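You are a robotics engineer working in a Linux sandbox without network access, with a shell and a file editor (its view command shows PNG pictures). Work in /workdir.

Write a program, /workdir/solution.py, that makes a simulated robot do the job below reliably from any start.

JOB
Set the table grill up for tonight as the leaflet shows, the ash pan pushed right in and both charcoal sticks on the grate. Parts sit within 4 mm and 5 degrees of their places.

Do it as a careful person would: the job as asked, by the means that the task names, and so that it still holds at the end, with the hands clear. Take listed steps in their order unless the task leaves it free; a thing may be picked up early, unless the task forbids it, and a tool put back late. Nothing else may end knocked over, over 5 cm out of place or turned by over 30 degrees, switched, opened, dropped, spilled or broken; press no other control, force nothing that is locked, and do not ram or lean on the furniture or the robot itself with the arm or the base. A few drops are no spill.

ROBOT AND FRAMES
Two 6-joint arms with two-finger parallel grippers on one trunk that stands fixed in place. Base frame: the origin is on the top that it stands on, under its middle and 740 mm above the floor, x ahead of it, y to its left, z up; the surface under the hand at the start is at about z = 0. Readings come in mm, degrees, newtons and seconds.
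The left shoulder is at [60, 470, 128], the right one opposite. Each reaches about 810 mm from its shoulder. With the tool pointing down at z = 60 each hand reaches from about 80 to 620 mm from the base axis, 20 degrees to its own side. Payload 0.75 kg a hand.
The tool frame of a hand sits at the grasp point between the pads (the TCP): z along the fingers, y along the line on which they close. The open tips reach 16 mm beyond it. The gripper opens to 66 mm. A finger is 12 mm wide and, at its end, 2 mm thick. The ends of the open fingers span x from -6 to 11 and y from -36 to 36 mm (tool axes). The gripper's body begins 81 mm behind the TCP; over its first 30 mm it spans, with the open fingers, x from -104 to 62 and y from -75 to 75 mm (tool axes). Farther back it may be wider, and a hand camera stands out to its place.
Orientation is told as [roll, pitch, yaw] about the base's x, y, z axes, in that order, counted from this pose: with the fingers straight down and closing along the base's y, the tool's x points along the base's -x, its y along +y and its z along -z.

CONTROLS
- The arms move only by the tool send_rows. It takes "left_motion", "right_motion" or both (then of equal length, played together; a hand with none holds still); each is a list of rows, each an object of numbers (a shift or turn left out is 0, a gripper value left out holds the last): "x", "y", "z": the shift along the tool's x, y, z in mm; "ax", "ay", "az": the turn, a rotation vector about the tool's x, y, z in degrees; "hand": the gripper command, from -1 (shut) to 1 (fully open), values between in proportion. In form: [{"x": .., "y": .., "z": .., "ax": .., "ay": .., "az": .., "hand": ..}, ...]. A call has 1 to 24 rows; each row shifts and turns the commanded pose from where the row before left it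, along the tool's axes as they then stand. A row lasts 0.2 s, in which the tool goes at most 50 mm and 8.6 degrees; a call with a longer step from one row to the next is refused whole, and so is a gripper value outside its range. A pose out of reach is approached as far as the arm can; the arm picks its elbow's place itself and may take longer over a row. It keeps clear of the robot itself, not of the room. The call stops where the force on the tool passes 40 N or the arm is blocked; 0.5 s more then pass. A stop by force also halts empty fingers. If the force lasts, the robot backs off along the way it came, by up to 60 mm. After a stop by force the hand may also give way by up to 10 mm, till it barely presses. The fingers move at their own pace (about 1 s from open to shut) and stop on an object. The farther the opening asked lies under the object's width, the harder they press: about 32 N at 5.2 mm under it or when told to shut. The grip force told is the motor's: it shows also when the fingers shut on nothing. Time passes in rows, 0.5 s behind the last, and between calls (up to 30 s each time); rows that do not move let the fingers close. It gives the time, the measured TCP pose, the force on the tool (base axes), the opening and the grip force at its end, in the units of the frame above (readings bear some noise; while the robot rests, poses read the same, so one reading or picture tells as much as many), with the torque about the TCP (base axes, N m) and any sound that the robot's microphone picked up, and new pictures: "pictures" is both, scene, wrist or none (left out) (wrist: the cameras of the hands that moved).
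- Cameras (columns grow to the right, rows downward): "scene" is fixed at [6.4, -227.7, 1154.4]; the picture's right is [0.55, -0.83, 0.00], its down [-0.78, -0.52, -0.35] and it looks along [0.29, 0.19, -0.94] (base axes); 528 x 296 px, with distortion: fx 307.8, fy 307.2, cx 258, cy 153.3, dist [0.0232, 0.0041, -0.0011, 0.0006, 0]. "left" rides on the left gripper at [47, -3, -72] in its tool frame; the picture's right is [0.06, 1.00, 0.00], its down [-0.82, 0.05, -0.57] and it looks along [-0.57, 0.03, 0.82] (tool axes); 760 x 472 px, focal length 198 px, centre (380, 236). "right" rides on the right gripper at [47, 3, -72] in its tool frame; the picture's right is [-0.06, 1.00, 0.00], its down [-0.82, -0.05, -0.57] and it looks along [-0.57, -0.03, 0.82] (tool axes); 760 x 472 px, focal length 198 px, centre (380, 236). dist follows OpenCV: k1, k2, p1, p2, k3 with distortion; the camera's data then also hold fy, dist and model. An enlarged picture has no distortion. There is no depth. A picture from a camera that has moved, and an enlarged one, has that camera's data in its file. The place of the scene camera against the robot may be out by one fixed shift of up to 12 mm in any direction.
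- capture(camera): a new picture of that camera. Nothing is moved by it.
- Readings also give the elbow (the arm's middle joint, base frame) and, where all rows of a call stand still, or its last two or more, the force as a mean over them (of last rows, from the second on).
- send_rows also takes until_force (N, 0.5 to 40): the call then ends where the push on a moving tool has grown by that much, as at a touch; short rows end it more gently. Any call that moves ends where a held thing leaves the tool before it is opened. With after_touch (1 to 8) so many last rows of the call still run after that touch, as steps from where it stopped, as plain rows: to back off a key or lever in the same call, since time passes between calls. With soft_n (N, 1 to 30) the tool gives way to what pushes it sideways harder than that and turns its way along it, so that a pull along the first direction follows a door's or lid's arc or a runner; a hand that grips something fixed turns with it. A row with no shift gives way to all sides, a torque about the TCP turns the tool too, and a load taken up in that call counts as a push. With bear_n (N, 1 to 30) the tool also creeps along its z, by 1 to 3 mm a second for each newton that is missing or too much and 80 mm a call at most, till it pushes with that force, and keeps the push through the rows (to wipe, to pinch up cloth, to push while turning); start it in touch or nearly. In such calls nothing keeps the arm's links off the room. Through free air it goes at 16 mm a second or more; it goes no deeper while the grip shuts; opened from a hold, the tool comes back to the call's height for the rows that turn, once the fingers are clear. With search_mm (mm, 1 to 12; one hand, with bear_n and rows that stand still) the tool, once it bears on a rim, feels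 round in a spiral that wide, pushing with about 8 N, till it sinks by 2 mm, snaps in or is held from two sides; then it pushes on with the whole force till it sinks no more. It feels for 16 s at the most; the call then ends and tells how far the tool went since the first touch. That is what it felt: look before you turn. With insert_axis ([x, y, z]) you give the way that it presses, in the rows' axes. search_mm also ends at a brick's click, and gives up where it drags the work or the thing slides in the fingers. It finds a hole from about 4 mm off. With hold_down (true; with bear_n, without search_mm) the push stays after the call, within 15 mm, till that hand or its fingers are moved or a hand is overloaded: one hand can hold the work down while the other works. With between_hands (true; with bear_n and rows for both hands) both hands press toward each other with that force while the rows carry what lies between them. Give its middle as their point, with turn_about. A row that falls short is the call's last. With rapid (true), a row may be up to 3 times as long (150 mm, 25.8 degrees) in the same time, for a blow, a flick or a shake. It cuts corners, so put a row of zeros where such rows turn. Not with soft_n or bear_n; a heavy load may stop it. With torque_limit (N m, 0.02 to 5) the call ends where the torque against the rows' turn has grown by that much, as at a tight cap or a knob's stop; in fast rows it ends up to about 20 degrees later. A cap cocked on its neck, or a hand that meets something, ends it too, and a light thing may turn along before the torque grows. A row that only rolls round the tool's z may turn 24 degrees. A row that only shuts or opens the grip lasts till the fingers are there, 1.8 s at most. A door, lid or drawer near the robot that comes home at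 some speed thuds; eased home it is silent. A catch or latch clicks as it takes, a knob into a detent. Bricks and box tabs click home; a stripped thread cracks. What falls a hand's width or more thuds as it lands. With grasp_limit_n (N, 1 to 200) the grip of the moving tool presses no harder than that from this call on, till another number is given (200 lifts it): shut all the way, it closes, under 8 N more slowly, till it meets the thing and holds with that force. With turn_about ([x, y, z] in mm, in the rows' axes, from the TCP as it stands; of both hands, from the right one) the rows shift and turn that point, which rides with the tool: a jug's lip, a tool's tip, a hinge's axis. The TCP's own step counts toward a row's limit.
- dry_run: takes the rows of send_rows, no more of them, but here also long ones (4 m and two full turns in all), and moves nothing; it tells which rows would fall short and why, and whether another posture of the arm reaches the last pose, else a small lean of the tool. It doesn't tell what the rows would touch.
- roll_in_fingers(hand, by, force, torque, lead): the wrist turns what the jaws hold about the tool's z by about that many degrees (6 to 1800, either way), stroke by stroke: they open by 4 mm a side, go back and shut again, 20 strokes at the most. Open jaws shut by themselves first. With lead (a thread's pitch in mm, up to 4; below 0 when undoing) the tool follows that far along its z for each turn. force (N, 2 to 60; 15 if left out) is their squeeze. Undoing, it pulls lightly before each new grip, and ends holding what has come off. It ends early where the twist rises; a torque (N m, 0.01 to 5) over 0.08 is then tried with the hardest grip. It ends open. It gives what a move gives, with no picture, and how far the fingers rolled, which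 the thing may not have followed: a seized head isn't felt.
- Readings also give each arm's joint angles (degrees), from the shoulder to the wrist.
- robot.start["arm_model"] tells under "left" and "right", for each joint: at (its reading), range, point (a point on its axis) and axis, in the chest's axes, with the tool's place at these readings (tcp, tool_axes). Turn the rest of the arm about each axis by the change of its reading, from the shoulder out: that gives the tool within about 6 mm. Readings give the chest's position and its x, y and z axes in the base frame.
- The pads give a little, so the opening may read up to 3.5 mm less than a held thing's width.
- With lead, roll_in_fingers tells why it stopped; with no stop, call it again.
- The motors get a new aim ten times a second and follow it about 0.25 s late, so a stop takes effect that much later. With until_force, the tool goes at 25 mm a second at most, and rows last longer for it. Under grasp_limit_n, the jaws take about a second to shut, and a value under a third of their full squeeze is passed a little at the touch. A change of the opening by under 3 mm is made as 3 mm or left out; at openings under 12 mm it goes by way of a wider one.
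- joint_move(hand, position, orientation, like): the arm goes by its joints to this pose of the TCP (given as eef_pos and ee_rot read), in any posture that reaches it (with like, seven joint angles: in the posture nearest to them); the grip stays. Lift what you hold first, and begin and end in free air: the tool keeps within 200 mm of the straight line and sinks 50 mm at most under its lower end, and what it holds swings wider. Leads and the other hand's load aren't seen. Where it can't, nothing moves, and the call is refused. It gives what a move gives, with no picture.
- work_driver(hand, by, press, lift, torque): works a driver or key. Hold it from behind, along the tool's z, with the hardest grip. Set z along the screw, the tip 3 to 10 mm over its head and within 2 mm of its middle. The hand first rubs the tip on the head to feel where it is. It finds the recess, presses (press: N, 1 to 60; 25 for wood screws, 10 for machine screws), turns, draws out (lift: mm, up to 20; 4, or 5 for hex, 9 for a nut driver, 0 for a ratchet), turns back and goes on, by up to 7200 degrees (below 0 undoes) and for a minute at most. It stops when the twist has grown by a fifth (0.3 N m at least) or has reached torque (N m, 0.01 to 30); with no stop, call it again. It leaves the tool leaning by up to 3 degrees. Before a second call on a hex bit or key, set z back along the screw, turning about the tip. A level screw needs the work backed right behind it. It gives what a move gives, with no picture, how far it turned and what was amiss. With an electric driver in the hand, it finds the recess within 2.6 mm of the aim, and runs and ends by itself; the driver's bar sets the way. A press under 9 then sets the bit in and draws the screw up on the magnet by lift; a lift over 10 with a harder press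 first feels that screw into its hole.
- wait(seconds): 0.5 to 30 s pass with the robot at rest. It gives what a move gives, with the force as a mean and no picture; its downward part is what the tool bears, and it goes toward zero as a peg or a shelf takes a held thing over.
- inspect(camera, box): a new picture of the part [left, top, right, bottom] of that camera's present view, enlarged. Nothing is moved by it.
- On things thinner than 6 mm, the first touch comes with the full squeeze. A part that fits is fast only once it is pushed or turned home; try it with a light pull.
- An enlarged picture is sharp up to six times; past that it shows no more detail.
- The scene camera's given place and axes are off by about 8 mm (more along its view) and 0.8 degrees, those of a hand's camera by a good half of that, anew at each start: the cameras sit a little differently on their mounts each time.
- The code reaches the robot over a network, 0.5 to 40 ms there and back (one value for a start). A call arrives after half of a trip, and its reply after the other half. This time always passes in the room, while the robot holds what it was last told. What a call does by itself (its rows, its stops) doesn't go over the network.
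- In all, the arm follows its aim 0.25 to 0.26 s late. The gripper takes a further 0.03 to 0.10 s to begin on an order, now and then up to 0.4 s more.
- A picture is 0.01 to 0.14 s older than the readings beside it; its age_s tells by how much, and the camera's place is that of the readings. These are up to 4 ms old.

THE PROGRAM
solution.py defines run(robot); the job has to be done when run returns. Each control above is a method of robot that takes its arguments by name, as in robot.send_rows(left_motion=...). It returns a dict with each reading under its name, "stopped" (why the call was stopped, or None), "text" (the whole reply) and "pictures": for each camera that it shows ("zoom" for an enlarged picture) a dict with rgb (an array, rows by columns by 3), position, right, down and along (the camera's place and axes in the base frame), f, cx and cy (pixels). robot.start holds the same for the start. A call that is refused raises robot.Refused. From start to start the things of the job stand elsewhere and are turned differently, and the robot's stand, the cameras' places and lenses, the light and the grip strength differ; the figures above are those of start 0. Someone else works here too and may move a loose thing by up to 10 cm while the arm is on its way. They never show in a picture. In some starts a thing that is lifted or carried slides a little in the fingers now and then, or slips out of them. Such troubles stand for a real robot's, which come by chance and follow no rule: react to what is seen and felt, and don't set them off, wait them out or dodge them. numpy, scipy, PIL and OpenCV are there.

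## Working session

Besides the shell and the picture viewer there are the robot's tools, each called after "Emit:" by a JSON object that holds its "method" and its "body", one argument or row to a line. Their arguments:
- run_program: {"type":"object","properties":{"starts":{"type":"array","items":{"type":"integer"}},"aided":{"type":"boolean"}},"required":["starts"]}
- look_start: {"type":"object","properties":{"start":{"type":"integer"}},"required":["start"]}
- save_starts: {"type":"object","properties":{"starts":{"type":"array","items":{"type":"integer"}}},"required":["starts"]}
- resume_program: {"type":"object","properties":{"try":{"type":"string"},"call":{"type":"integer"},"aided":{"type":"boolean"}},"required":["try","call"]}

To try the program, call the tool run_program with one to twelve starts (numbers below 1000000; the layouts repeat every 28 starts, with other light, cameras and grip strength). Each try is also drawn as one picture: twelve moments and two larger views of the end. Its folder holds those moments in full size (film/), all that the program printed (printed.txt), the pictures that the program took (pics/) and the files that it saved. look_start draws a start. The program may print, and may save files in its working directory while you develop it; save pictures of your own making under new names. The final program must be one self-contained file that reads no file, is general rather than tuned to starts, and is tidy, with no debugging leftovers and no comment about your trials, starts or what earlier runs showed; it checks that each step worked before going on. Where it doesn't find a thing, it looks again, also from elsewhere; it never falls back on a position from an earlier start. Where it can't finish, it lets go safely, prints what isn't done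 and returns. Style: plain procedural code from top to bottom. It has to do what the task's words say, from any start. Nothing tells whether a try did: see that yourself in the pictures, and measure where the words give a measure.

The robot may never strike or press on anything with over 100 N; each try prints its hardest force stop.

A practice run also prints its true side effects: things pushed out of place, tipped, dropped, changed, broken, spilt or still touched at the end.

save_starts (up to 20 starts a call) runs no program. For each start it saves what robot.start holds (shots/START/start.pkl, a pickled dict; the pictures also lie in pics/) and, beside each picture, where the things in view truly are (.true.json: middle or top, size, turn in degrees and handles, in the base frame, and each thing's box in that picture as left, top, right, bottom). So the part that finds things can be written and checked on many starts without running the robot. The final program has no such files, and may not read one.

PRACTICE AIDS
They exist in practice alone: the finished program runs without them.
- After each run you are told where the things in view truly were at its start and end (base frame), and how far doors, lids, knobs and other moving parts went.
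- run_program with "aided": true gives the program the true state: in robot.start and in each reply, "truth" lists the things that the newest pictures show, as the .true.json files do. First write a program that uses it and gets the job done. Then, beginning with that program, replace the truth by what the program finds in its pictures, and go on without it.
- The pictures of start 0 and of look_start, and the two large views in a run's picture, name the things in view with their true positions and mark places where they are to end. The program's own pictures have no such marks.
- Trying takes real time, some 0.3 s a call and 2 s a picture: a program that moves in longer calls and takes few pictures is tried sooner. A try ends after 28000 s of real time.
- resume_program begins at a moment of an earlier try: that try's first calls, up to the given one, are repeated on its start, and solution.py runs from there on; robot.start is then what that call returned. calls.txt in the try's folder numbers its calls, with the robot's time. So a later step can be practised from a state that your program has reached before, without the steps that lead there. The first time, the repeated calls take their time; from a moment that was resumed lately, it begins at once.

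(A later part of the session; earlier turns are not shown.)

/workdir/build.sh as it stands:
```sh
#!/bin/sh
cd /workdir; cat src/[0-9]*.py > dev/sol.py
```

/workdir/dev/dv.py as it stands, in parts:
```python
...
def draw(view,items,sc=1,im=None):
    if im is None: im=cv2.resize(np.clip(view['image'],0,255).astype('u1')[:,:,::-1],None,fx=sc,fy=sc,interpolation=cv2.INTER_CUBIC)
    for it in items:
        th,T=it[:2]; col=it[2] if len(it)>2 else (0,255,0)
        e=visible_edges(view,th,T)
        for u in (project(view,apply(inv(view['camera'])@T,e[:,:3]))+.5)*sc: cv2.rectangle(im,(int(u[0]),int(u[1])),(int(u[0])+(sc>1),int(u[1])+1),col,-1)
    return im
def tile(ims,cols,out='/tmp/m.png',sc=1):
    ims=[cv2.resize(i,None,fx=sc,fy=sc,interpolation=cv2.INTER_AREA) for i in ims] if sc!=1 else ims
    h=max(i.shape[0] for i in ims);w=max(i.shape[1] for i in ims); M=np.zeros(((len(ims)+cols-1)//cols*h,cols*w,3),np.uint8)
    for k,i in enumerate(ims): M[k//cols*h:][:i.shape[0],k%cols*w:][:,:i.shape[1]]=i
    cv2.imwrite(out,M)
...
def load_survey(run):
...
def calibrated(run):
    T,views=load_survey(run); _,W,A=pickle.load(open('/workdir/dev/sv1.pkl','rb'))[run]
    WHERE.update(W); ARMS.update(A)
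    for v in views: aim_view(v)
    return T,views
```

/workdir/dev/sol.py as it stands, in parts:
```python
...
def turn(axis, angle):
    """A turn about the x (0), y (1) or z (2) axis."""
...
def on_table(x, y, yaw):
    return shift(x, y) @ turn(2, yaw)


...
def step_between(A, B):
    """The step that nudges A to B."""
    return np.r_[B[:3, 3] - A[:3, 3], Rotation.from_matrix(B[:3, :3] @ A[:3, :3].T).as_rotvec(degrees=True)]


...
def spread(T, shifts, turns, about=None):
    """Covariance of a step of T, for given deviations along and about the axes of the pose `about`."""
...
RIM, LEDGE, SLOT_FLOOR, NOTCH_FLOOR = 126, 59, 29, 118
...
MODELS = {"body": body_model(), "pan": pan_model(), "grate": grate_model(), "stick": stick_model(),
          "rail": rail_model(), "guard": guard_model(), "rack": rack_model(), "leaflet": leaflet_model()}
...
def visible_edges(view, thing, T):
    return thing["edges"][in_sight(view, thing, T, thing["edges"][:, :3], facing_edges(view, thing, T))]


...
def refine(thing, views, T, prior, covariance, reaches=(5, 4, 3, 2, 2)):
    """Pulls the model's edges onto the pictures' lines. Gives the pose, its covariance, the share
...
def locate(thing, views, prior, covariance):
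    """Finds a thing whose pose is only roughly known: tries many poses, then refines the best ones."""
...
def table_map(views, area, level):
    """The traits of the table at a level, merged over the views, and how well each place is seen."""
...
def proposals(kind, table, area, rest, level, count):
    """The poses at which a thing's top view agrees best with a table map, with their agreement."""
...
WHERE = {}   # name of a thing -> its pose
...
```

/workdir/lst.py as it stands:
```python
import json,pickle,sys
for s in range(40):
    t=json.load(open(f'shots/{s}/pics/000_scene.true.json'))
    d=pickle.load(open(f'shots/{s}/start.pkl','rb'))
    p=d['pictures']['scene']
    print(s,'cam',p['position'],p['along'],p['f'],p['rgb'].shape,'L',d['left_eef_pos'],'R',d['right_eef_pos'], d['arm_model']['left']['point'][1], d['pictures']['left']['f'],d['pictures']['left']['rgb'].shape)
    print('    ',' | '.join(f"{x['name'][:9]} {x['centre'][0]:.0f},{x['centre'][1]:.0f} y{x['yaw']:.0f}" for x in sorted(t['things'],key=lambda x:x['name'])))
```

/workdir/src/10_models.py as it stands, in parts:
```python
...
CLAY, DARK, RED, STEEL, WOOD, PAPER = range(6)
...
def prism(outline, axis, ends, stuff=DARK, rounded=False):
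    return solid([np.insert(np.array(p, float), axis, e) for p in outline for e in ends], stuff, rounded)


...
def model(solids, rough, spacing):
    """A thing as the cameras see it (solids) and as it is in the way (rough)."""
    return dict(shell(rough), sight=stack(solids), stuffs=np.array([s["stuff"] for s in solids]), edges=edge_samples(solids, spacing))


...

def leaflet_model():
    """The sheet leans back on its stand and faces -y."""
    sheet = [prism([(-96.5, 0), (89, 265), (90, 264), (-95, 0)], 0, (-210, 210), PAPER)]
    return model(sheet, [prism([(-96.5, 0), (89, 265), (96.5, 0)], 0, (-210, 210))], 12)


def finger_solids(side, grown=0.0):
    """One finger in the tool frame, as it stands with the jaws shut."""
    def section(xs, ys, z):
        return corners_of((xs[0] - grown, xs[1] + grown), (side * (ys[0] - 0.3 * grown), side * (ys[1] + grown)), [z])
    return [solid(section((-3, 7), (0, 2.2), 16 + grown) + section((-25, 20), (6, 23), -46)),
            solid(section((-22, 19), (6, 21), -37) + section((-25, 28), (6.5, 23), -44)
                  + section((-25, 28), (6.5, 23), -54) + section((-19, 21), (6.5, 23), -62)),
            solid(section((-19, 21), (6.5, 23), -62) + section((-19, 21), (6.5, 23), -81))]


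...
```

```bash
cd /workdir && ls; ls start0/pics runs; python3 lst.py | head -70
```

```text
build.sh
dev
lst.py
pics
runs
shots
solution.py
src
start0
runs:
002_start1
004_start1
005_start1
006_start10
007_start10
008_start11
008_start48
008_start5
009_start10
010_start10
011_start10
012_start10
014_start28
015_start29
015_start30
015_start33
015_start36
015_start38
015_start39
015_start42
015_start45
015_start46
015_start52

start0/pics:
000_left.json
000_left.png
000_right.json
000_right.png
000_scene.json
000_scene.png
0 cam [   6.4 -227.7 1154.4] [ 0.2888  0.1924 -0.9379] 307.8 (296, 528, 3) L [282.5, 213.5, 301.8] R [346.1, -68.8, 259.4] [60.0, 470.0, 0.0] 198.2 (472, 760, 3)
     ash pan 132,-275 y145 | charcoal  224,-108 y-104 | charcoal  251,-451 y-154 | fire grat 491,63 y-159 | grill rac 264,373 y-124 | leaflet 586,434 y-82 | steel rai 324,-89 y103 | steel rai 397,-183 y-82 | table gri 182,87 y-92 | wind guar 519,-202 y-63
1 cam [  11.3  177.8 1234.9] [ 0.3113 -0.0533 -0.9488] 368.3 (296, 528, 3) L [308.9, 172.2, 289.6] R [370.0, -660.1, 247.7] [60.0, 470.0, 0.0] 198.2 (472, 760, 3)
     ash pan 290,-291 y-87 | charcoal  224,-182 y-82 | charcoal  342,-460 y118 | fire grat 505,283 y-89 | grill rac 305,361 y151 | steel rai 521,30 y149 | steel rai 419,-244 y-102 | table gri 241,20 y122 | wind guar 623,-246 y-119
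2 cam [-148.7 -122.5 1456.7] [ 0.3695  0.0114 -0.9292] 403.7 (296, 528, 3) L [331.2, 120.2, 260.7] R [310.6, -167.2, 282.1] [60.0, 470.0, 0.0] 198.2 (472, 760, 3)
     ash pan 300,-395 y-98 | charcoal  194,-217 y-89 | charcoal  239,-608 y66 | fire grat 471,225 y-85 | grill rac 205,206 y-58 | leaflet 655,257 y-92 | steel rai 332,-77 y-99 | steel rai 650,-376 y-130 | table gri 556,-102 y30 | wind guar 500,-408 y-88
3 cam [-209.7  -61.6 1464.1] [ 0.3717  0.0688 -0.9258] 403.7 (296, 528, 3) L [304.9, 286.0, 315.5] R [345.8, -72.3, 259.1] [60.0, 470.0, 0.0] 198.2 (472, 760, 3)
     ash pan 171,-251 y-100 | charcoal  279,-132 y99 | charcoal  271,-432 y22 | fire grat 462,334 y-93 | grill rac 277,346 y-5 | leaflet 629,430 y-90 | steel rai 258,26 y-55 | steel rai 415,-267 y-86 | table gri 499,115 y177 | wind guar 552,-189 y-78
4 cam [  62.3 -206.4 1136.7] [ 0.3224  0.0938 -0.9419] 401.7 (296, 528, 3) L [285.7, 37.2, 259.6] R [346.8, -233.1, 261.2] [60.0, 470.0, 0.0] 198.2 (472, 760, 3)
     ash pan 279,-402 y-92 | charcoal  315,-250 y-123 | charcoal  318,-574 y-3 | fire grat 475,243 y80 | grill rac 232,101 y-49 | steel rai 394,-324 y-94 | steel rai 452,-419 y85 | table gri 578,-90 y152 | wind guar 563,-388 y-75
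5 cam [-95.1 672.1 813.4] [ 0.4478 -0.5631 -0.6946] 390.1 (296, 528, 3) L [346.2, 65.1, 259.1] R [337.2, -246.9, 261.5] [60.0, 470.0, 0.0] 198.2 (472, 760, 3)
     ash pan 239,-341 y-87 | charcoal  181,-207 y-68 | charcoal  260,-477 y48 | fire grat 454,255 y-86 | grill rac 210,252 y-70 | leaflet 629,330 y-90 | steel rai 357,-375 y-92 | steel rai 396,-368 y-93 | table gri 297,-35 y-28 | wind guar 493,-325 y-102
6 cam [141.2 604.1 929.2] [ 0.1855 -0.5559 -0.8103] 384.0 (296, 528, 3) L [307.0, 174.8, 260.6] R [267.7, -107.9, 298.2] [60.0, 470.0, 0.0] 198.2 (472, 760, 3)
     ash pan 117,-298 y-103 | charcoal  275,-195 y-111 | charcoal  439,-429 y111 | fire grat 465,270 y-92 | grill rac 242,278 y-173 | leaflet 667,283 y-90 | steel rai 369,-244 y102 | steel rai 480,-159 y-64 | table gri 213,34 y155 | wind guar 617,-254 y-96
7 cam [  12.7 -280.4 1135.3] [ 0.3292  0.1902 -0.9249] 331.6 (296, 528, 3) L [272.2, 96.4, 293.1] R [297.1, -190.3, 260.7] [60.0, 470.0, 0.0] 198.2 (472, 760, 3)
     ash pan 227,-344 y-99 | charcoal  138,-191 y-88 | charcoal  228,-548 y0 | fire grat 458,288 y92 | grill rac 212,283 y-79 | steel rai 356,-334 y-92 | steel rai 428,-341 y-91 | table gri 391,-74 y-11 | wind guar 533,-355 y-112
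8 cam [-282.1  119.2 1489.1] [ 0.3414 -0.0211 -0.9397] 403.7 (296, 528, 3) L [313.1, 162.9, 260.6] R [337.4, -102.9, 259.6] [60.0, 470.0, 0.0] 198.2 (472, 760, 3)
     ash pan -34,-232 y19 | charcoal  153,-139 y-116 | charcoal  223,-444 y102 | fire grat 412,292 y-90 | grill rac 240,276 y179 | leaflet 575,396 y-90 | steel rai 259,-159 y-88 | steel rai 367,-280 y-96 | table gri 409,6 y117 | wind guar 466,-292 y-80
9 cam [-782.3 1047.1 1099.2] [ 0.6405 -0.5321 -0.5537] 403.7 (296, 528, 3) L [333.7, 114.6, 259.8] R [337.3, -246.2, 261.5] [60.0, 470.0, 0.0] 198.2 (472, 760, 3)
     ash pan 236,-346 y-97 | charcoal  194,-226 y-102 | charcoal  342,-579 y-35 | fire grat 482,264 y-73 | grill rac 134,201 y156 | leaflet 674,347 y-89 | steel rai 407,-361 y-88 | steel rai 469,-373 y-91 | table gri 514,-64 y25 | wind guar 586,-335 y-75
10 cam [   5.9  190.5 1124.4] [ 0.239  -0.0106 -0.971 ] 403.7 (296, 528, 3) L [330.3, 256.2, 260.0] R [348.1, -60.5, 258.6] [60.0, 470.0, 0.0] 198.2 (472, 760, 3)
     ash pan 190,-228 y-89 | charcoal  163,-32 y-78 | charcoal  62,-121 y15 | fire grat 352,437 y168 | grill rac 114,206 y-83 | leaflet 579,480 y-90 | steel rai 304,-214 y-83 | steel rai 416,-175 y-92 | table gri 344,89 y-86 | wind guar 532,-113 y-75
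11 cam [  -5.6 -204.2 1204.9] [ 0.2696  0.0633 -0.9609] 329.9 (296, 528, 3) L [338.6, 100.1, 259.7] R [309.8, -168.8, 260.5] [60.0, 470.0, 0.0] 198.2 (472, 760, 3)
     ash pan 247,-336 y-99 | charcoal  437,-267 y5 | charcoal  404,-374 y-13 | fire grat 495,236 y-87 | grill rac 229,258 y9 | leaflet 679,280 y-90 | steel rai 162,-141 y127 | steel rai 281,-549 y-162 | table gri 389,-17 y179 | wind guar 576,-327 y-105
12 cam [-177.  -295.5 1502.4] [ 0.3826  0.1389 -0.9134] 403.7 (296, 528, 3) L [325.5, 136.8, 259.6] R [265.6, -112.1, 284.6] [60.0, 470.0, 0.0] 198.2 (472, 760, 3)
     ash pan 275,-425 y-103 | charcoal  262,-291 y-132 | charcoal  375,-563 y173 | fire grat 501,206 y-89 | grill rac 199,208 y-77 | leaflet 673,317 y-91 | steel rai 556,-117 y62 | steel rai 415,-281 y-96 | table gri 243,-79 y127 | wind guar 543,-422 y-73
13 cam [-127.8  -94.1 1494.7] [ 0.3183  0.0741 -0.9451] 403.7 (296, 528, 3) L [344.5, 236.5, 260.5] R [274.1, -90.6, 301.6] [60.0, 470.0, 0.0] 198.2 (472, 760, 3)
     ash pan 249,-312 y-95 | charcoal  339,-140 y89 | charcoal  329,-441 y148 | fire grat 463,335 y-102 | grill rac 194,298 y165 | leaflet 669,416 y-88 | steel rai 426,-268 y-83 | steel rai 222,-36 y-79 | table gri 408,32 y-1 | wind guar 610,-250 y-66
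14 cam [-188.  -560.   797.7] [ 0.5306  0.5596 -0.6366] 402.5 (296, 528, 3) L [302.3, 289.5, 336.7] R [300.7, -470.4, 325.1] [60.0, 470.0, 0.0] 198.2 (472, 760, 3)
     ash pan 213,-144 y-92 | charcoal  236,15 y-77 | charcoal  170,-320 y33 | fire grat 355,471 y-103 | grill rac 142,210 y-5 | steel rai 336,-152 y-96 | steel rai 612,99 y-146 | table gri 385,172 y-91 | wind guar 421,-122 y-91
15 cam [-126.5  768.7 1223.2] [ 0.4254 -0.4976 -0.7559] 403.7 (296, 528, 3) L [316.0, 157.4, 260.7] R [281.0, -65.4, 280.2] [60.0, 470.0, 0.0] 198.2 (472, 760, 3)
     ash pan 261,-325 y76 | charcoal  276,-157 y-16 | charcoal  398,-464 y-107 | fire grat 490,305 y-82 | grill rac 278,341 y-22 | leaflet 675,375 y-90 | steel rai 396,-193 y-81 | steel rai 679,-293 y-84 | table gri 267,97 y-5 | wind guar 504,-231 y-107
16 cam [  76.    11.6 1171.2] [ 0.2896  0.0017 -0.9571] 365.7 (296, 528, 3) L [313.9, 162.1, 284.1] R [265.9, -112.4, 285.0] [60.0, 470.0, 0.0] 198.2 (472, 760, 3)
     ash pan 242,-286 y-70 | charcoal  259,-58 y-40 | charcoal  396,-518 y53 | fire grat 476,336 y-86 | grill rac 159,211 y98 | leaflet 669,354 y-89 | steel rai 681,-209 y99 | steel rai 388,-210 y-94 | table gri 470,16 y173 | wind guar 534,-310 y-93
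17 cam [ -81.9 -291.7 1068.5] [ 0.424   0.3835 -0.8204] 337.8 (296, 528, 3) L [263.1, 325.8, 363.6] R [300.4, -470.5, 324.6] [60.0, 470.0, 0.0] 198.2 (472, 760, 3)
     ash pan 222,-98 y-77 | charcoal  253,16 y-87 | charcoal  432,-264 y-117 | fire grat 457,484 y-69 | grill rac 172,180 y-81 | steel rai 374,196 y-98 | steel rai 466,-52 y-86 | table gri 603,203 y-154 | wind guar 590,-95 y-88
18 cam [  24.   -84.1 1210.7] [ 0.3112  0.1227 -0.9424] 335.0 (296, 528, 3) L [315.7, 397.5, 306.2] R [300.8, -470.4, 324.9] [60.0, 470.0, 0.0] 198.2 (472, 760, 3)
     ash pan 288,-119 y-92 | charcoal  155,155 y-95 | charcoal  104,-219 y171 | fire grat 482,482 y-78 | grill rac 272,537 y-116 | steel rai 403,-125 y-88 | steel rai 491,-196 y91 | table gri 429,213 y146 | wind guar 586,-83 y-74
19 cam [ -96.5  107.9 1489.4] [ 0.3233 -0.0787 -0.943 ] 403.7 (296, 528, 3) L [344.4, 75.9, 259.6] R [308.5, -171.3, 261.0] [60.0, 470.0, 0.0] 198.2 (472, 760, 3)
     ash pan 285,-424 y-88 | charcoal  279,-244 y144 | charcoal  527,-589 y-26 | fire grat 468,195 y-81 | grill rac 206,250 y-139 | leaflet 664,254 y-94 | steel rai 641,-284 y93 | steel rai 421,-371 y76 | table gri 389,-56 y-21 | wind guar 550,-349 y-89
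20 cam [-390.3 1060.4 1359.1] [ 0.4345 -0.5714 -0.6962] 403.7 (296, 528, 3) L [331.3, 120.5, 259.2] R [256.5, -132.2, 302.0] [60.0, 470.0, 0.0] 198.2 (472, 760, 3)
     ash pan 222,-344 y-87 | charcoal  97,-119 y-78 | charcoal  263,-513 y145 | fire grat 438,233 y-97 | grill rac 225,243 y53 | leaflet 629,330 y-90 | steel rai 447,-319 y92 | steel rai 383,-369 y-78 | table gri 320,-54 y-6 | wind guar 580,-235 y-100
21 cam [ -15.5 -133.4 1174.8] [ 0.2849  0.0409 -0.9577] 402.0 (296, 528, 3) L [338.0, 99.6, 259.6] R [312.3, -165.3, 260.6] [60.0, 470.0, 0.0] 198.2 (472, 760, 3)
     ash pan 260,-405 y-72 | charcoal  212,-205 y-90 | charcoal  377,-583 y-81 | fire grat 442,177 y-86 | grill rac 204,165 y47 | leaflet 627,287 y-90 | steel rai 223,-48 y-158 | steel rai 406,-397 y-86 | table gri 490,-132 y-168 | wind guar 539,-402 y-76
22 cam [-200.9 -589.8  718.4] [ 0.5411  0.5842 -0.6049] 342.4 (296, 528, 3) L [314.0, 276.4, 295.7] R [287.1, -29.9, 259.1] [60.0, 470.0, 0.0] 198.2 (472, 760, 3)
     ash pan 156,-202 y-104 | charcoal  110,31 y-125 | charcoal  343,-373 y148 | fire grat 397,370 y90 | grill rac 169,275 y-57 | leaflet 566,467 y-88 | steel rai 284,-175 y96 | steel rai 421,-172 y-87 | table gri 475,102 y83 | wind guar 515,-190 y-101
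23 cam [  76.8 -133.2 1175.6] [ 0.224   0.054  -0.9731] 349.7 (296, 528, 3) L [308.3, 172.1, 260.7] R [329.0, -126.5, 260.2] [60.0, 470.0, 0.0] 198.2 (472, 760, 3)
     ash pan 240,-403 y-100 | charcoal  246,-281 y-68 | charcoal  200,-550 y14 | fire grat 481,227 y-87 | grill rac 222,281 y171 | leaflet 669,272 y-88 | steel rai 607,-118 y-37 | steel rai 413,-273 y-88 | table gri 220,-21 y23 | wind guar 626,-372 y-106
24 cam [  52.5 -158.7 1206. ] [ 0.2221  0.0037 -0.975 ] 318.3 (296, 528, 3) L [286.0, 39.0, 259.4] R [346.5, -232.8, 260.9] [60.0, 470.0, 0.0] 198.2 (472, 760, 3)
     ash pan 274,-391 y-96 | charcoal  295,-221 y-95 | charcoal  469,-519 y-132 | fire grat 510,151 y-92 | grill rac 206,277 y-142 | steel rai 243,-608 y-169 | steel rai 648,-301 y120 | table gri 222,-29 y98 | wind guar 469,-304 y-76
25 cam [ -95.2  104.8 1237. ] [ 0.3071 -0.0207 -0.9514] 354.4 (296, 528, 3) L [246.8, 338.2, 365.9] R [300.9, -469.9, 325.2] [60.0, 470.0, 0.0] 198.2 (472, 760, 3)
     ash pan 194,-93 y-94 | charcoal  203,32 y-107 | charcoal  305,-283 y42 | fire grat 242,485 y96 | grill rac 92,216 y-33 | steel rai 414,-35 y-93 | steel rai 324,-95 y97 | table gri 438,214 y-170 | wind guar 508,-64 y-100
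26 cam [-729.2 1408.2 1427.3] [ 0.513  -0.6183 -0.5954] 403.7 (296, 528, 3) L [343.1, 81.1, 259.7] R [327.2, -130.6, 260.4] [60.0, 470.0, 0.0] 198.2 (472, 760, 3)
     ash pan 274,-395 y-93 | charcoal  379,-270 y91 | charcoal  335,-501 y80 | fire grat 467,227 y-104 | grill rac 258,261 y-2 | leaflet 667,279 y-88 | steel rai 471,-385 y-88 | steel rai 611,-131 y112 | table gri 374,-89 y-28 | wind guar 545,-385 y-93
27 cam [ -52.  -100.  1487.1] [ 0.3328  0.0171 -0.9428] 403.7 (296, 528, 3) L [334.1, 113.3, 260.0] R [310.6, -167.1, 260.6] [60.0, 470.0, 0.0] 198.2 (472, 760, 3)
     ash pan 290,-394 y-88 | charcoal  232,-191 y-69 | charcoal  202,-574 y82 | fire grat 501,235 y-88 | grill rac 296,266 y-140 | leaflet 679,280 y-90 | steel rai 426,-447 y-102 | steel rai 641,-245 y107 | table gri 395,-59 y-4 | wind guar 526,-409 y-94
28 cam [-373.1  803.1 1139.8] [ 0.52   -0.4713 -0.7124] 403.7 (296, 528, 3) L [297.2, 191.2, 260.9] R [348.6, -59.0, 261.8] [60.0, 470.0, 0.0] 198.2 (472, 760, 3)
     ash pan 132,-275 y145 | charcoal  224,-108 y-104 | charcoal  251,-451 y-154 | fire grat 491,63 y-159 | grill rac 264,373 y-124 | leaflet 586,434 y-82 | steel rai 324,-89 y103 | steel rai 397,-183 y-82 | table gri 182,87 y-92 | wind guar 519,-202 y-63
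29 cam [-103.1  801.2 1299.8] [ 0.3466 -0.4663 -0.8139] 403.7 (296, 528, 3) L [295.7, 194.4, 293.7] R [369.9, -660.0, 247.6] [60.0, 470.0, 0.0] 198.2 (472, 760, 3)
     ash pan 289,-291 y-87 | charcoal  224,-182 y-82 | charcoal  342,-461 y118 | fire grat 505,283 y-89 | grill rac 305,361 y151 | steel rai 521,30 y149 | steel rai 419,-244 y-102 | table gri 241,20 y122 | wind guar 623,-246 y-119
30 cam [  87.8   72.4 1154. ] [ 0.269  -0.1005 -0.9579] 292.6 (296, 528, 3) L [342.7, 82.9, 259.8] R [296.6, -191.9, 305.9] [60.0, 470.0, 0.0] 198.2 (472, 760, 3)
     ash pan 300,-395 y-98 | charcoal  194,-217 y-89 | charcoal  239,-608 y66 | fire grat 471,225 y-85 | grill rac 205,206 y-58 | leaflet 655,257 y-92 | steel rai 332,-77 y-99 | steel rai 650,-376 y-130 | table gri 556,-102 y30 | wind guar 500,-408 y-88
31 cam [-143.2  800.6 1254.4] [ 0.399  -0.483  -0.7794] 403.7 (296, 528, 3) L [362.8, 311.3, 260.9] R [287.6, -28.4, 258.9] [60.0, 470.0, 0.0] 198.2 (472, 760, 3)
     ash pan 171,-251 y-100 | charcoal  279,-132 y99 | charcoal  271,-432 y22 | fire grat 462,334 y-93 | grill rac 277,346 y-5 | leaflet 629,430 y-90 | steel rai 258,26 y-55 | steel rai 415,-267 y-86 | table gri 499,115 y177 | wind guar 552,-189 y-78
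32 cam [ 26.7 477.7 931.6] [ 0.3818 -0.435  -0.8155] 311.5 (296, 528, 3) L [347.2, 63.3, 259.1] R [307.0, -175.0, 286.9] [60.0, 470.0, 0.0] 198.2 (472, 760, 3)
     ash pan 279,-402 y-92 | charcoal  315,-250 y-123 | charcoal  318,-574 y-3 | fire grat 475,243 y80 | grill rac 232,101 y-49 | leaflet 674,281 y-89 | steel rai 394,-324 y-94 | steel rai 452,-419 y85 | table gri 578,-90 y152 | wind guar 563,-388 y-75
33 cam [  12.9   10.5 1165.4] [ 0.2673  0.0086 -0.9636] 403.7 (296, 528, 3) L [281.9, 58.7, 295.5] R [297.9, -189.9, 261.0] [60.0, 470.0, 0.0] 198.2 (472, 760, 3)
     ash pan 240,-341 y-87 | charcoal  181,-207 y-68 | charcoal  260,-477 y48 | fire grat 454,255 y-86 | grill rac 210,252 y-70 | steel rai 357,-375 y-92 | steel rai 396,-368 y-93 | table gri 297,-35 y-28 | wind guar 493,-325 y-102
34 cam [ -77.1 -444.   981. ] [ 0.3866  0.375  -0.8425] 293.6 (296, 528, 3) L [303.0, 182.1, 260.4] R [271.8, -97.2, 283.8] [60.0, 470.0, 0.0] 198.2 (472, 760, 3)
     ash pan 117,-298 y-103 | charcoal  275,-195 y-111 | charcoal  439,-429 y111 | fire grat 465,270 y-92 | grill rac 242,278 y-173 | leaflet 667,283 y-90 | steel rai 369,-244 y102 | steel rai 480,-159 y-64 | table gri 213,34 y155 | wind guar 617,-254 y-96Exception ignored on flushing sys.stdout:
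BrokenPipeError: [Errno 32] Broken pipe
```

View /workdir/start0/pics/000_scene.png

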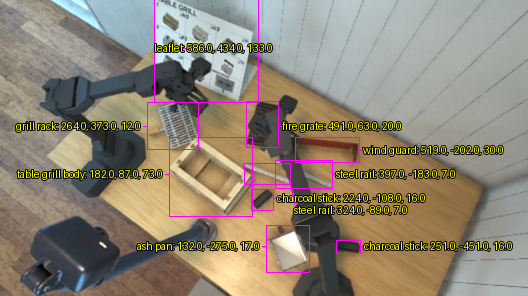

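```bash
cd /workdir && ./build.sh && cd dev && cat > sv4.py <<'E'
from dv import *
import glob
AREA=(0,720,-384,432)
for run in [p.split('/')[-2] for p in sorted(glob.glob('../runs/*/survey.pkl'))]:
    T,views=load_survey(run); t0=time.time()
    for v in views:
        if v['tag']!='wide': continue
        tm,w=table_map([v],AREA,RIM)
        P=proposals('body',tm,AREA,np.eye(4),RIM,2)
        s=''
        for sc,Q in P:
            d=step_between(T['body'],Q)
            fs=[locate(MODELS['body'],[v],Q@turn(2,a),spread(Q,3,2.5,v['camera'])*.3+spread(Q,(6,6,10),(2.5,2.5,3))) for a in (0,180)] if sc>.3 else []
            s+=' | %.2f d%3d a%4d '%(sc,np.hypot(*d[:2]),d[5])+' '.join('%.2f/%d'%(f['match'],f['count']) for f in fs)
        print(run[-2:],v['hand'][0],s)
    print(time.time()-t0)
E
python3 sv4.py
```

```text
28 l  | 0.42 d 86 a 180 0.60/390 0.54/407 | 0.36 d109 a 176 0.48/507 0.45/345
28 l  | 0.35 d304 a-168 0.38/647 0.39/642 | 0.34 d181 a-163 0.27/569 0.32/593
28 l  | 0.61 d 12 a 180 0.88/784 0.91/695 | 0.51 d 25 a 180 0.88/784 0.91/783
28 l  | 0.43 d 15 a 180 0.80/557 0.90/478 | 0.42 d 17 a 176 0.80/557 0.90/478
28 r  | 0.37 d120 a 172 0.30/511 0.29/450 | 0.36 d141 a -96 0.40/377 0.40/390
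28 r  | 0.37 d438 a 172 0.46/652 0.47/636 | 0.35 d476 a-172 0.32/693 0.31/905
28 r  | 0.52 d 38 a 176 0.87/840 0.88/912 | 0.41 d 62 a 176 0.87/840 0.88/912
28 r  | 0.50 d  7 a 176 0.83/760 0.90/673 | 0.47 d 32 a 176 0.83/758 0.90/671
8.56604790687561
29 l  | 0.38 d213 a  26 0.31/500 0.33/357 | 0.38 d196 a  26 0.30/495 0.19/511
29 l  | 0.36 d217 a  26 0.37/544 0.36/479 | 0.36 d197 a  26 0.38/544 0.37/414
29 l  | 0.39 d 11 a   2 0.89/415 0.88/409 | 0.36 d 48 a   2 0.89/414 0.88/408
29 l  | 0.54 d 14 a   2 0.88/560 0.82/579 | 0.47 d 13 a   2 0.88/560 0.82/579
29 r  | 0.39 d389 a -62 0.51/318 0.50/328 | 0.37 d130 a -89 0.39/505 0.34/640
29 r  | 0.37 d361 a -41 0.38/719 0.31/614 | 0.34 d338 a -37 0.32/615 0.34/620
29 r  | 0.47 d 39 a   2 0.92/561 0.83/588 | 0.42 d 37 a  -2 0.92/561 0.83/588
29 r  | 0.48 d 19 a   2 0.94/465 0.87/488 | 0.38 d 40 a   2 0.94/465 0.87/488
8.347436666488647
33 l  | 0.45 d135 a-176 0.37/860 0.39/769 | 0.43 d 17 a-180 0.83/664 0.92/641
33 l  | 0.46 d 19 a-180 0.79/524 0.93/462 | 0.41 d119 a-176 0.41/454 0.36/510
33 l  | 0.45 d 13 a-180 0.84/566 0.94/515 | 0.39 d 36 a-180 0.84/566 0.94/515
33 l  | 0.61 d  8 a-180 0.85/777 0.93/718 | 0.50 d 31 a-180 0.86/777 0.93/718
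33 r  | 0.38 d 91 a 176 0.68/616 0.68/669 | 0.36 d 69 a 176 0.88/670 0.91/701
33 r  | 0.36 d385 a 112 0.31/697 0.37/799 | 0.36 d 36 a 176 0.90/623 0.91/670
33 r  | 0.38 d 41 a 176 0.89/463 0.90/529 | 0.38 d265 a 112 0.44/729 0.41/735
33 r  | 0.59 d 25 a 176 0.83/825 0.86/899 | 0.55 d 19 a 176 0.83/825 0.86/899
9.20327615737915
36 l  | 0.47 d 23 a   0 0.87/750 0.87/677 | 0.41 d 40 a   0 0.87/749 0.87/676
36 l  | 0.57 d 13 a   0 0.91/867 0.91/785 | 0.52 d 36 a   0 0.91/867 0.91/785
36 l  | 0.51 d 30 a   0 0.93/662 0.88/661 | 0.44 d 63 a   0 0.93/662 0.88/661
36 l  | 0.57 d 17 a   0 0.93/705 0.88/706 | 0.51 d 40 a   0 0.93/705 0.88/706
36 r  | 0.43 d 15 a   0 0.95/537 0.85/567 | 0.34 d 21 a   2 0.95/537 0.85/567
36 r  | 0.57 d  9 a   0 0.94/807 0.87/893 | 0.46 d 13 a   0 0.94/807 0.87/893
36 r  | 0.49 d 13 a   0 0.93/575 0.85/620 | 0.39 d 10 a   0 0.93/574 0.85/620
36 r  | 0.65 d  6 a   0 0.93/836 0.86/910 | 0.57 d 17 a   0 0.93/836 0.86/910
8.989551305770874
38 l  | 0.39 d 22 a-178 0.93/314 0.93/334 | 0.34 d 74 a-178 0.72/271 0.71/288
38 l  | 0.40 d198 a-169 0.24/633 0.28/637 | 0.36 d 21 a-178 0.93/207 0.91/238
38 l  | 0.44 d  3 a-174 0.93/531 0.90/611 | 0.40 d 26 a-174 0.92/531 0.90/611
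38 l  | 0.63 d  9 a-178 0.84/743 0.85/822 | 0.48 d 18 a-178 0.84/743 0.85/822
38 r  | 0.40 d347 a-178 0.38/759 0.34/808 | 0.37 d359 a-174 0.41/678 0.42/657
38 r  | 0.43 d331 a 178 0.53/197 0.57/337 | 0.39 d334 a-166 0.27/691 0.26/693
38 r  | 0.34 d361 a-174 0.44/668 0.39/476 | 0.33 d306 a-178 0.40/562 0.41/625
38 r  | 0.50 d 13 a-178 0.87/643 0.89/675 | 0.41 d 34 a-174 0.86/647 0.88/700
8.550743341445923
39 l  | 0.52 d 63 a-179 0.77/572 0.71/653 | 0.50 d 65 a-179 0.72/643 0.66/690
39 l  | 0.53 d 47 a-179 0.73/636 0.93/778 | 0.52 d 51 a-179 0.91/727 0.93/778
39 l  | 0.59 d 23 a-179 0.92/859 0.94/922 | 0.52 d 11 a-179 0.92/859 0.95/922
39 l  | 0.58 d 23 a-179 0.91/732 0.93/791 | 0.49 d 41 a-179 0.91/732 0.93/791
39 r  | 0.47 d 41 a  -3 0.94/669 0.84/699 | 0.41 d 62 a  -3 0.94/669 0.84/699
39 r  | 0.54 d 25 a  -3 0.94/780 0.84/822 | 0.49 d 49 a-179 0.84/822 0.94/780
39 r  | 0.41 d 21 a  -3 0.93/449 0.86/459 | 0.39 d354 a -91 0.37/816 0.39/740
39 r  | 0.65 d 18 a  -3 0.95/708 0.86/781 | 0.52 d 27 a  -3 0.95/708 0.86/781
9.02137017250061
52 l  | 0.26 d446 a  46  | 0.25 d324 a  46 
52 l  | 0.33 d208 a   2 0.30/372 0.31/435 | 0.33 d477 a -13 0.32/436 0.25/500
52 l  | 0.64 d 24 a  -1 0.89/839 0.86/911 | 0.49 d 35 a  -1 0.89/839 0.86/911
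52 l  | 0.47 d  8 a  -5 0.89/493 0.83/525 | 0.44 d 21 a  -5 0.89/492 0.83/525
52 r  | 0.29 d368 a -21  | 0.29 d326 a -77 
52 r  | 0.37 d 77 a  10 0.45/333 0.38/360 | 0.37 d 47 a   6 0.67/316 0.45/319
52 r  | 0.54 d 21 a  -1 0.90/676 0.85/735 | 0.42 d 45 a  -1 0.90/676 0.85/735
52 r  | 0.53 d 13 a  -1 0.91/569 0.87/575 | 0.49 d 23 a  -1 0.91/569 0.87/575
7.231132507324219
```

```bash
cd /workdir/dev && cat > sv5.py <<'E'
from dv import *
R=pickle.load(open('sv1.pkl','rb')); ims=[]
for run in R:
    T,views=calibrated(run); t0=time.time()
    for v in views: v['screens']=v['screens']+[(MODELS['body']['planes'],WHERE['body'])]
    L=MODELS['leaflet']
    print(run,T['leaflet'][:2,3],[len(visible_edges(v,L,T['leaflet'])) for v in views])
    f=refine(L,views,T['leaflet'],T['leaflet'],spread(T['leaflet'],(4,4,.1),(.05,.05,2))); print('  true',f['match'],f['count'],step_between(T['leaflet'],f['pose']))
    for y in (-450,-150,150,450):
        P=on_table(630,y,-90)
        vs=sorted(views,key=lambda v:-len(visible_edges(v,L,P)))[:4]
        f=locate(L,vs,P,spread(P,(45,90,.1),(.05,.05,4)))
        g=refine(L,views,f['pose'],f['pose'],spread(P,(4,4,.1),(.05,.05,2)))
        print('   ',y,'%.2f %d'%(f['match'],f['count']),'%.2f %d'%(g['match'],g['count']),step_between(T['leaflet'],g['pose'])[[0,1,5]])
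    print(time.time()-t0)
    vs=sorted(views,key=lambda v:-len(visible_edges(v,L,T['leaflet'])))[:2]
    ims+=[draw(v,[(L,T['leaflet'])]) for v in vs]
tile(ims[:9],3,sc=.8)
E
python3 sv5.py
```

```text
014_start28 [586. 434.] [62, 62, 37, 27, 102, 29, 39, 0, 62, 151, 151, 100, 0, 0]
  true 0.5046264758876671 819 [ 3.61  5.75  0.    0.   -0.    0.35]
    -450 0.45 350 0.47 460 [ 258.45 -923.65   -7.61]
    -150 0.48 339 0.45 844 [  52.16 -411.37    0.36]
    150 0.51 373 0.55 811 [ 2.09 16.36  0.45]
    450 0.64 498 0.52 826 [-21.14   2.37   1.35]
1.2772266864776611
015_start29 [675. 422.] [71, 96, 124, 116, 0, 45, 0, 0, 0, 151, 81, 0, 0, 0]
  true 0.5638447893570562 690 [-0.95 -1.43  0.    0.   -0.    0.29]
    -450 0.22 357 0.23 539 [  57.87 -749.08   -6.81]
    -150 0.28 425 0.26 881 [ -83.93 -426.9     2.83]
    150 0.56 443 0.57 688 [-23.61  -0.28   1.82]
    450 0.56 484 0.57 688 [-23.56  -0.28   1.8 ]
1.1892833709716797
015_start33 [629. 330.] [78, 110, 13, 49, 127, 22, 19, 0, 24, 0, 92, 67, 13, 59]
  true 0.5833390567405308 664 [-3.09  1.67  0.01 -0.    0.   -0.38]
    -450 0.29 455 0.25 809 [-136.46 -725.82   -3.15]
    -150 0.32 363 0.30 856 [ -36.74 -281.13   -3.5 ]
    150 0.57 287 0.58 664 [-3.29  1.71 -0.35]
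    450 0.60 405 0.59 664 [-3.56  2.24 -0.08]
1.284883975982666
015_start36 [576. 396.] [84, 93, 10, 41, 67, 78, 52, 0, 29, 4, 83, 53, 15, 86]
  true 0.5007717080017768 691 [-6.41 -1.5   0.01 -0.    0.    0.26]
    -450 0.42 354 0.36 574 [ 204.44 -774.82    0.15]
    -150 0.46 310 0.44 713 [ 204.1  -657.48    0.14]
    150 0.43 338 0.34 761 [  -1.33 -136.66    2.43]
    450 0.45 349 0.41 673 [-17.44   7.64  -5.81]
1.2574572563171387
015_start38 [579. 480.] [97, 95, 47, 59, 39, 44, 70, 0, 5, 0, 151, 15, 7, 5]
  true 0.5956373317568663 639 [-1.97  0.34  0.01  0.    0.    0.13]
    -450 0.48 292 0.48 434 [ 204.06 -883.79    0.03]
    -150 0.35 295 0.30 510 [ 217.51 -663.81   -4.48]
    150 0.38 345 0.35 866 [  -4.23 -275.58   -1.01]
    450 0.64 444 0.64 658 [-2.07  8.41  0.13]
1.2115659713745117
015_start39 [679. 280.] [101, 108, 9, 55, 92, 21, 22, 21, 29, 0, 84, 36, 83, 16]
  true 0.6242765141578207 683 [ 1.95 -3.36  0.01 -0.    0.   -0.04]
    -450 0.29 389 0.28 780 [ -24.89 -734.23   -9.58]
    -150 0.34 351 0.33 732 [ -75.39 -410.24   -3.99]
    150 0.68 385 0.61 701 [-31.84  -4.32  -0.25]
    450 0.52 481 0.50 665 [-34.12 136.57   1.08]
1.2187960147857666
015_start52 [679. 280.] [82, 89, 36, 72, 32, 0, 31, 42, 24, 47, 109, 41, 44, 19]
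  true 0.6063833751158236 659 [5.96 0.97 0.01 0.   0.01 0.8 ]
    -450 0.23 419 0.21 667 [ -37.99 -727.7    -3.89]
    -150 0.31 384 0.31 796 [  18.07 -275.29   -0.96]
    150 0.66 295 0.61 659 [6.42 1.08 0.62]
    450 0.66 347 0.61 659 [5.97 0.96 0.83]
1.202897548675537
```

View /tmp/m.png

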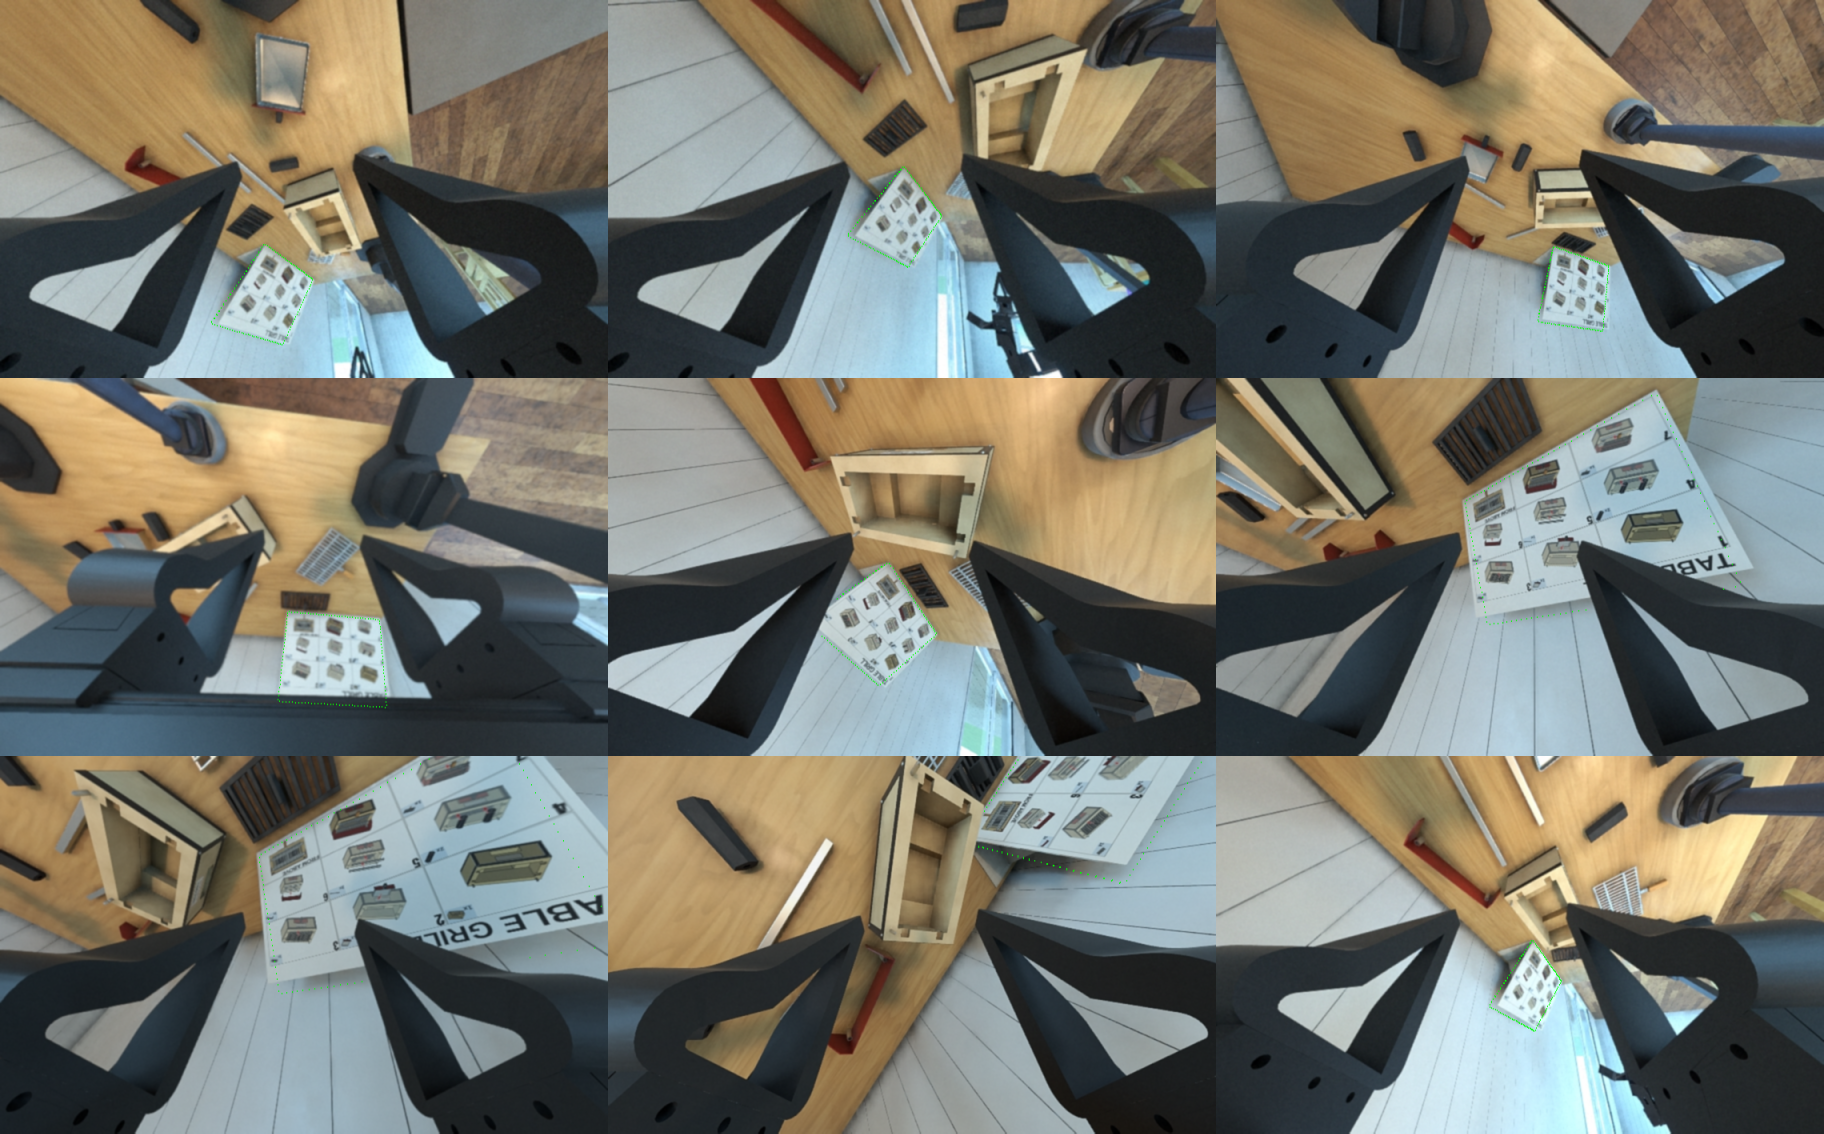

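```bash
cd /workdir && python3 - <<'E'
import re
s=open('src/10_models.py').read()
a=s.index('def leaflet_model'); b=s.index('def finger_solids')
s=s[:a]+'''def leaflet_model():
    """The sheet leans back on its stand and faces -y."""
    sheet = [prism([(-96.5, 0), (0, 265), (1, 264.5), (-95.5, 0)], 0, (-210, 210), PAPER)]
    return model(sheet, [prism([(-96.5, 0), (0, 265), (96.5, 0)], 0, (-210, 210))], 12)


'''+s[b:]
open('src/10_models.py','w').write(s)
E
./build.sh; cd dev; python3 sv5.py
```

```text
014_start28 [586. 434.] [79, 85, 38, 30, 95, 28, 41, 0, 65, 141, 141, 95, 0, 0]
  true 0.5581252483162361 833 [ 3.66  6.78  0.   -0.01  0.    0.4 ]
    -450 0.30 471 0.28 912 [ -86.59 -694.85  -12.3 ]
    -150 0.31 399 0.35 834 [  33.5  -274.11   -5.87]
    150 0.46 394 0.47 841 [ 5.64 -4.57  0.01]
    450 0.51 479 0.44 891 [32.18  7.42 -3.01]
1.4868800640106201
015_start29 [675. 422.] [71, 90, 118, 104, 0, 44, 0, 0, 0, 141, 50, 0, 0, 0]
  true 0.5667282168820821 625 [-0.76 -2.66 -0.01  0.01 -0.    0.35]
    -450 0.25 380 0.24 786 [-152.12 -601.13   -4.3 ]
    -150 0.34 383 0.29 759 [  92.03 -412.13    1.88]
    150 0.63 408 0.56 631 [49.88  1.33 -0.2 ]
    450 0.54 421 0.57 625 [-0.76 -2.71  0.35]
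1.3606104850769043
015_start33 [629. 330.] [70, 134, 13, 61, 131, 17, 19, 0, 0, 0, 80, 60, 13, 60]
  true 0.569090367070561 689 [-3.88 -1.24 -0.01 -0.01 -0.02 -0.07]
    -450 0.33 579 0.31 893 [-183.41 -780.96    0.56]
    -150 0.36 301 0.30 747 [-123.95 -381.56   -3.22]
    150 0.54 400 0.53 664 [-2.89 -5.49 -0.54]
    450 0.63 437 0.57 689 [-3.96 -1.32 -0.1 ]
1.4834659099578857
015_start36 [576. 396.] [104, 108, 12, 48, 79, 61, 55, 0, 31, 1, 131, 43, 15, 69]
  true 0.4453134812437075 753 [-2.17  0.73  0.    0.    0.01  0.12]
    -450 0.48 382 0.46 521 [ 204.54 -827.71    0.12]
    -150 0.34 322 0.27 813 [ -94.26 -537.69   -2.38]
    150 0.45 417 0.43 772 [ -9.02 -13.82  -4.86]
    450 0.59 394 0.50 622 [46.17 46.6   0.45]
1.401012659072876
015_start38 [579. 480.] [119, 129, 47, 61, 42, 51, 108, 0, 5, 0, 176, 15, 7, 5]
  true 0.5678846935906371 774 [-1.86  0.47  0.01 -0.    0.01  0.1 ]
    -450 0.38 352 0.39 429 [ 173.95 -975.95   -2.1 ]
    -150 0.47 377 0.55 515 [ 204.01 -562.67   -0.06]
    150 0.52 476 0.57 774 [-1.88  0.46  0.1 ]
    450 0.58 516 0.54 651 [50.8   8.39  0.19]
1.3454105854034424
015_start39 [679. 280.] [90, 131, 9, 69, 94, 22, 23, 21, 0, 0, 89, 33, 75, 16]
  true 0.5975954279866268 677 [ 2.07 -4.15  0.    0.01  0.   -0.09]
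    -450 0.35 432 0.32 917 [-128.42 -554.68    2.47]
    -150 0.36 376 0.36 908 [-167.15 -429.85    3.01]
    150 0.60 392 0.51 666 [  1.99 -14.93  -0.12]
    450 0.62 405 0.60 677 [ 2.1  -4.22 -0.1 ]
1.4352445602416992
015_start52 [679. 280.] [76, 108, 36, 63, 32, 0, 27, 45, 0, 49, 119, 39, 44, 20]
  true 0.6159680667699058 649 [ 6.24  5.11  0.01 -0.    0.01  0.6 ]
    -450 0.25 406 0.21 674 [ -36.46 -698.92   -3.51]
    -150 0.31 412 0.31 1022 [-127.61 -237.15   -3.87]
    150 0.63 315 0.61 649 [5.89 5.74 0.8 ]
    450 0.61 365 0.62 649 [6.09 5.39 0.71]
1.4475934505462646
```

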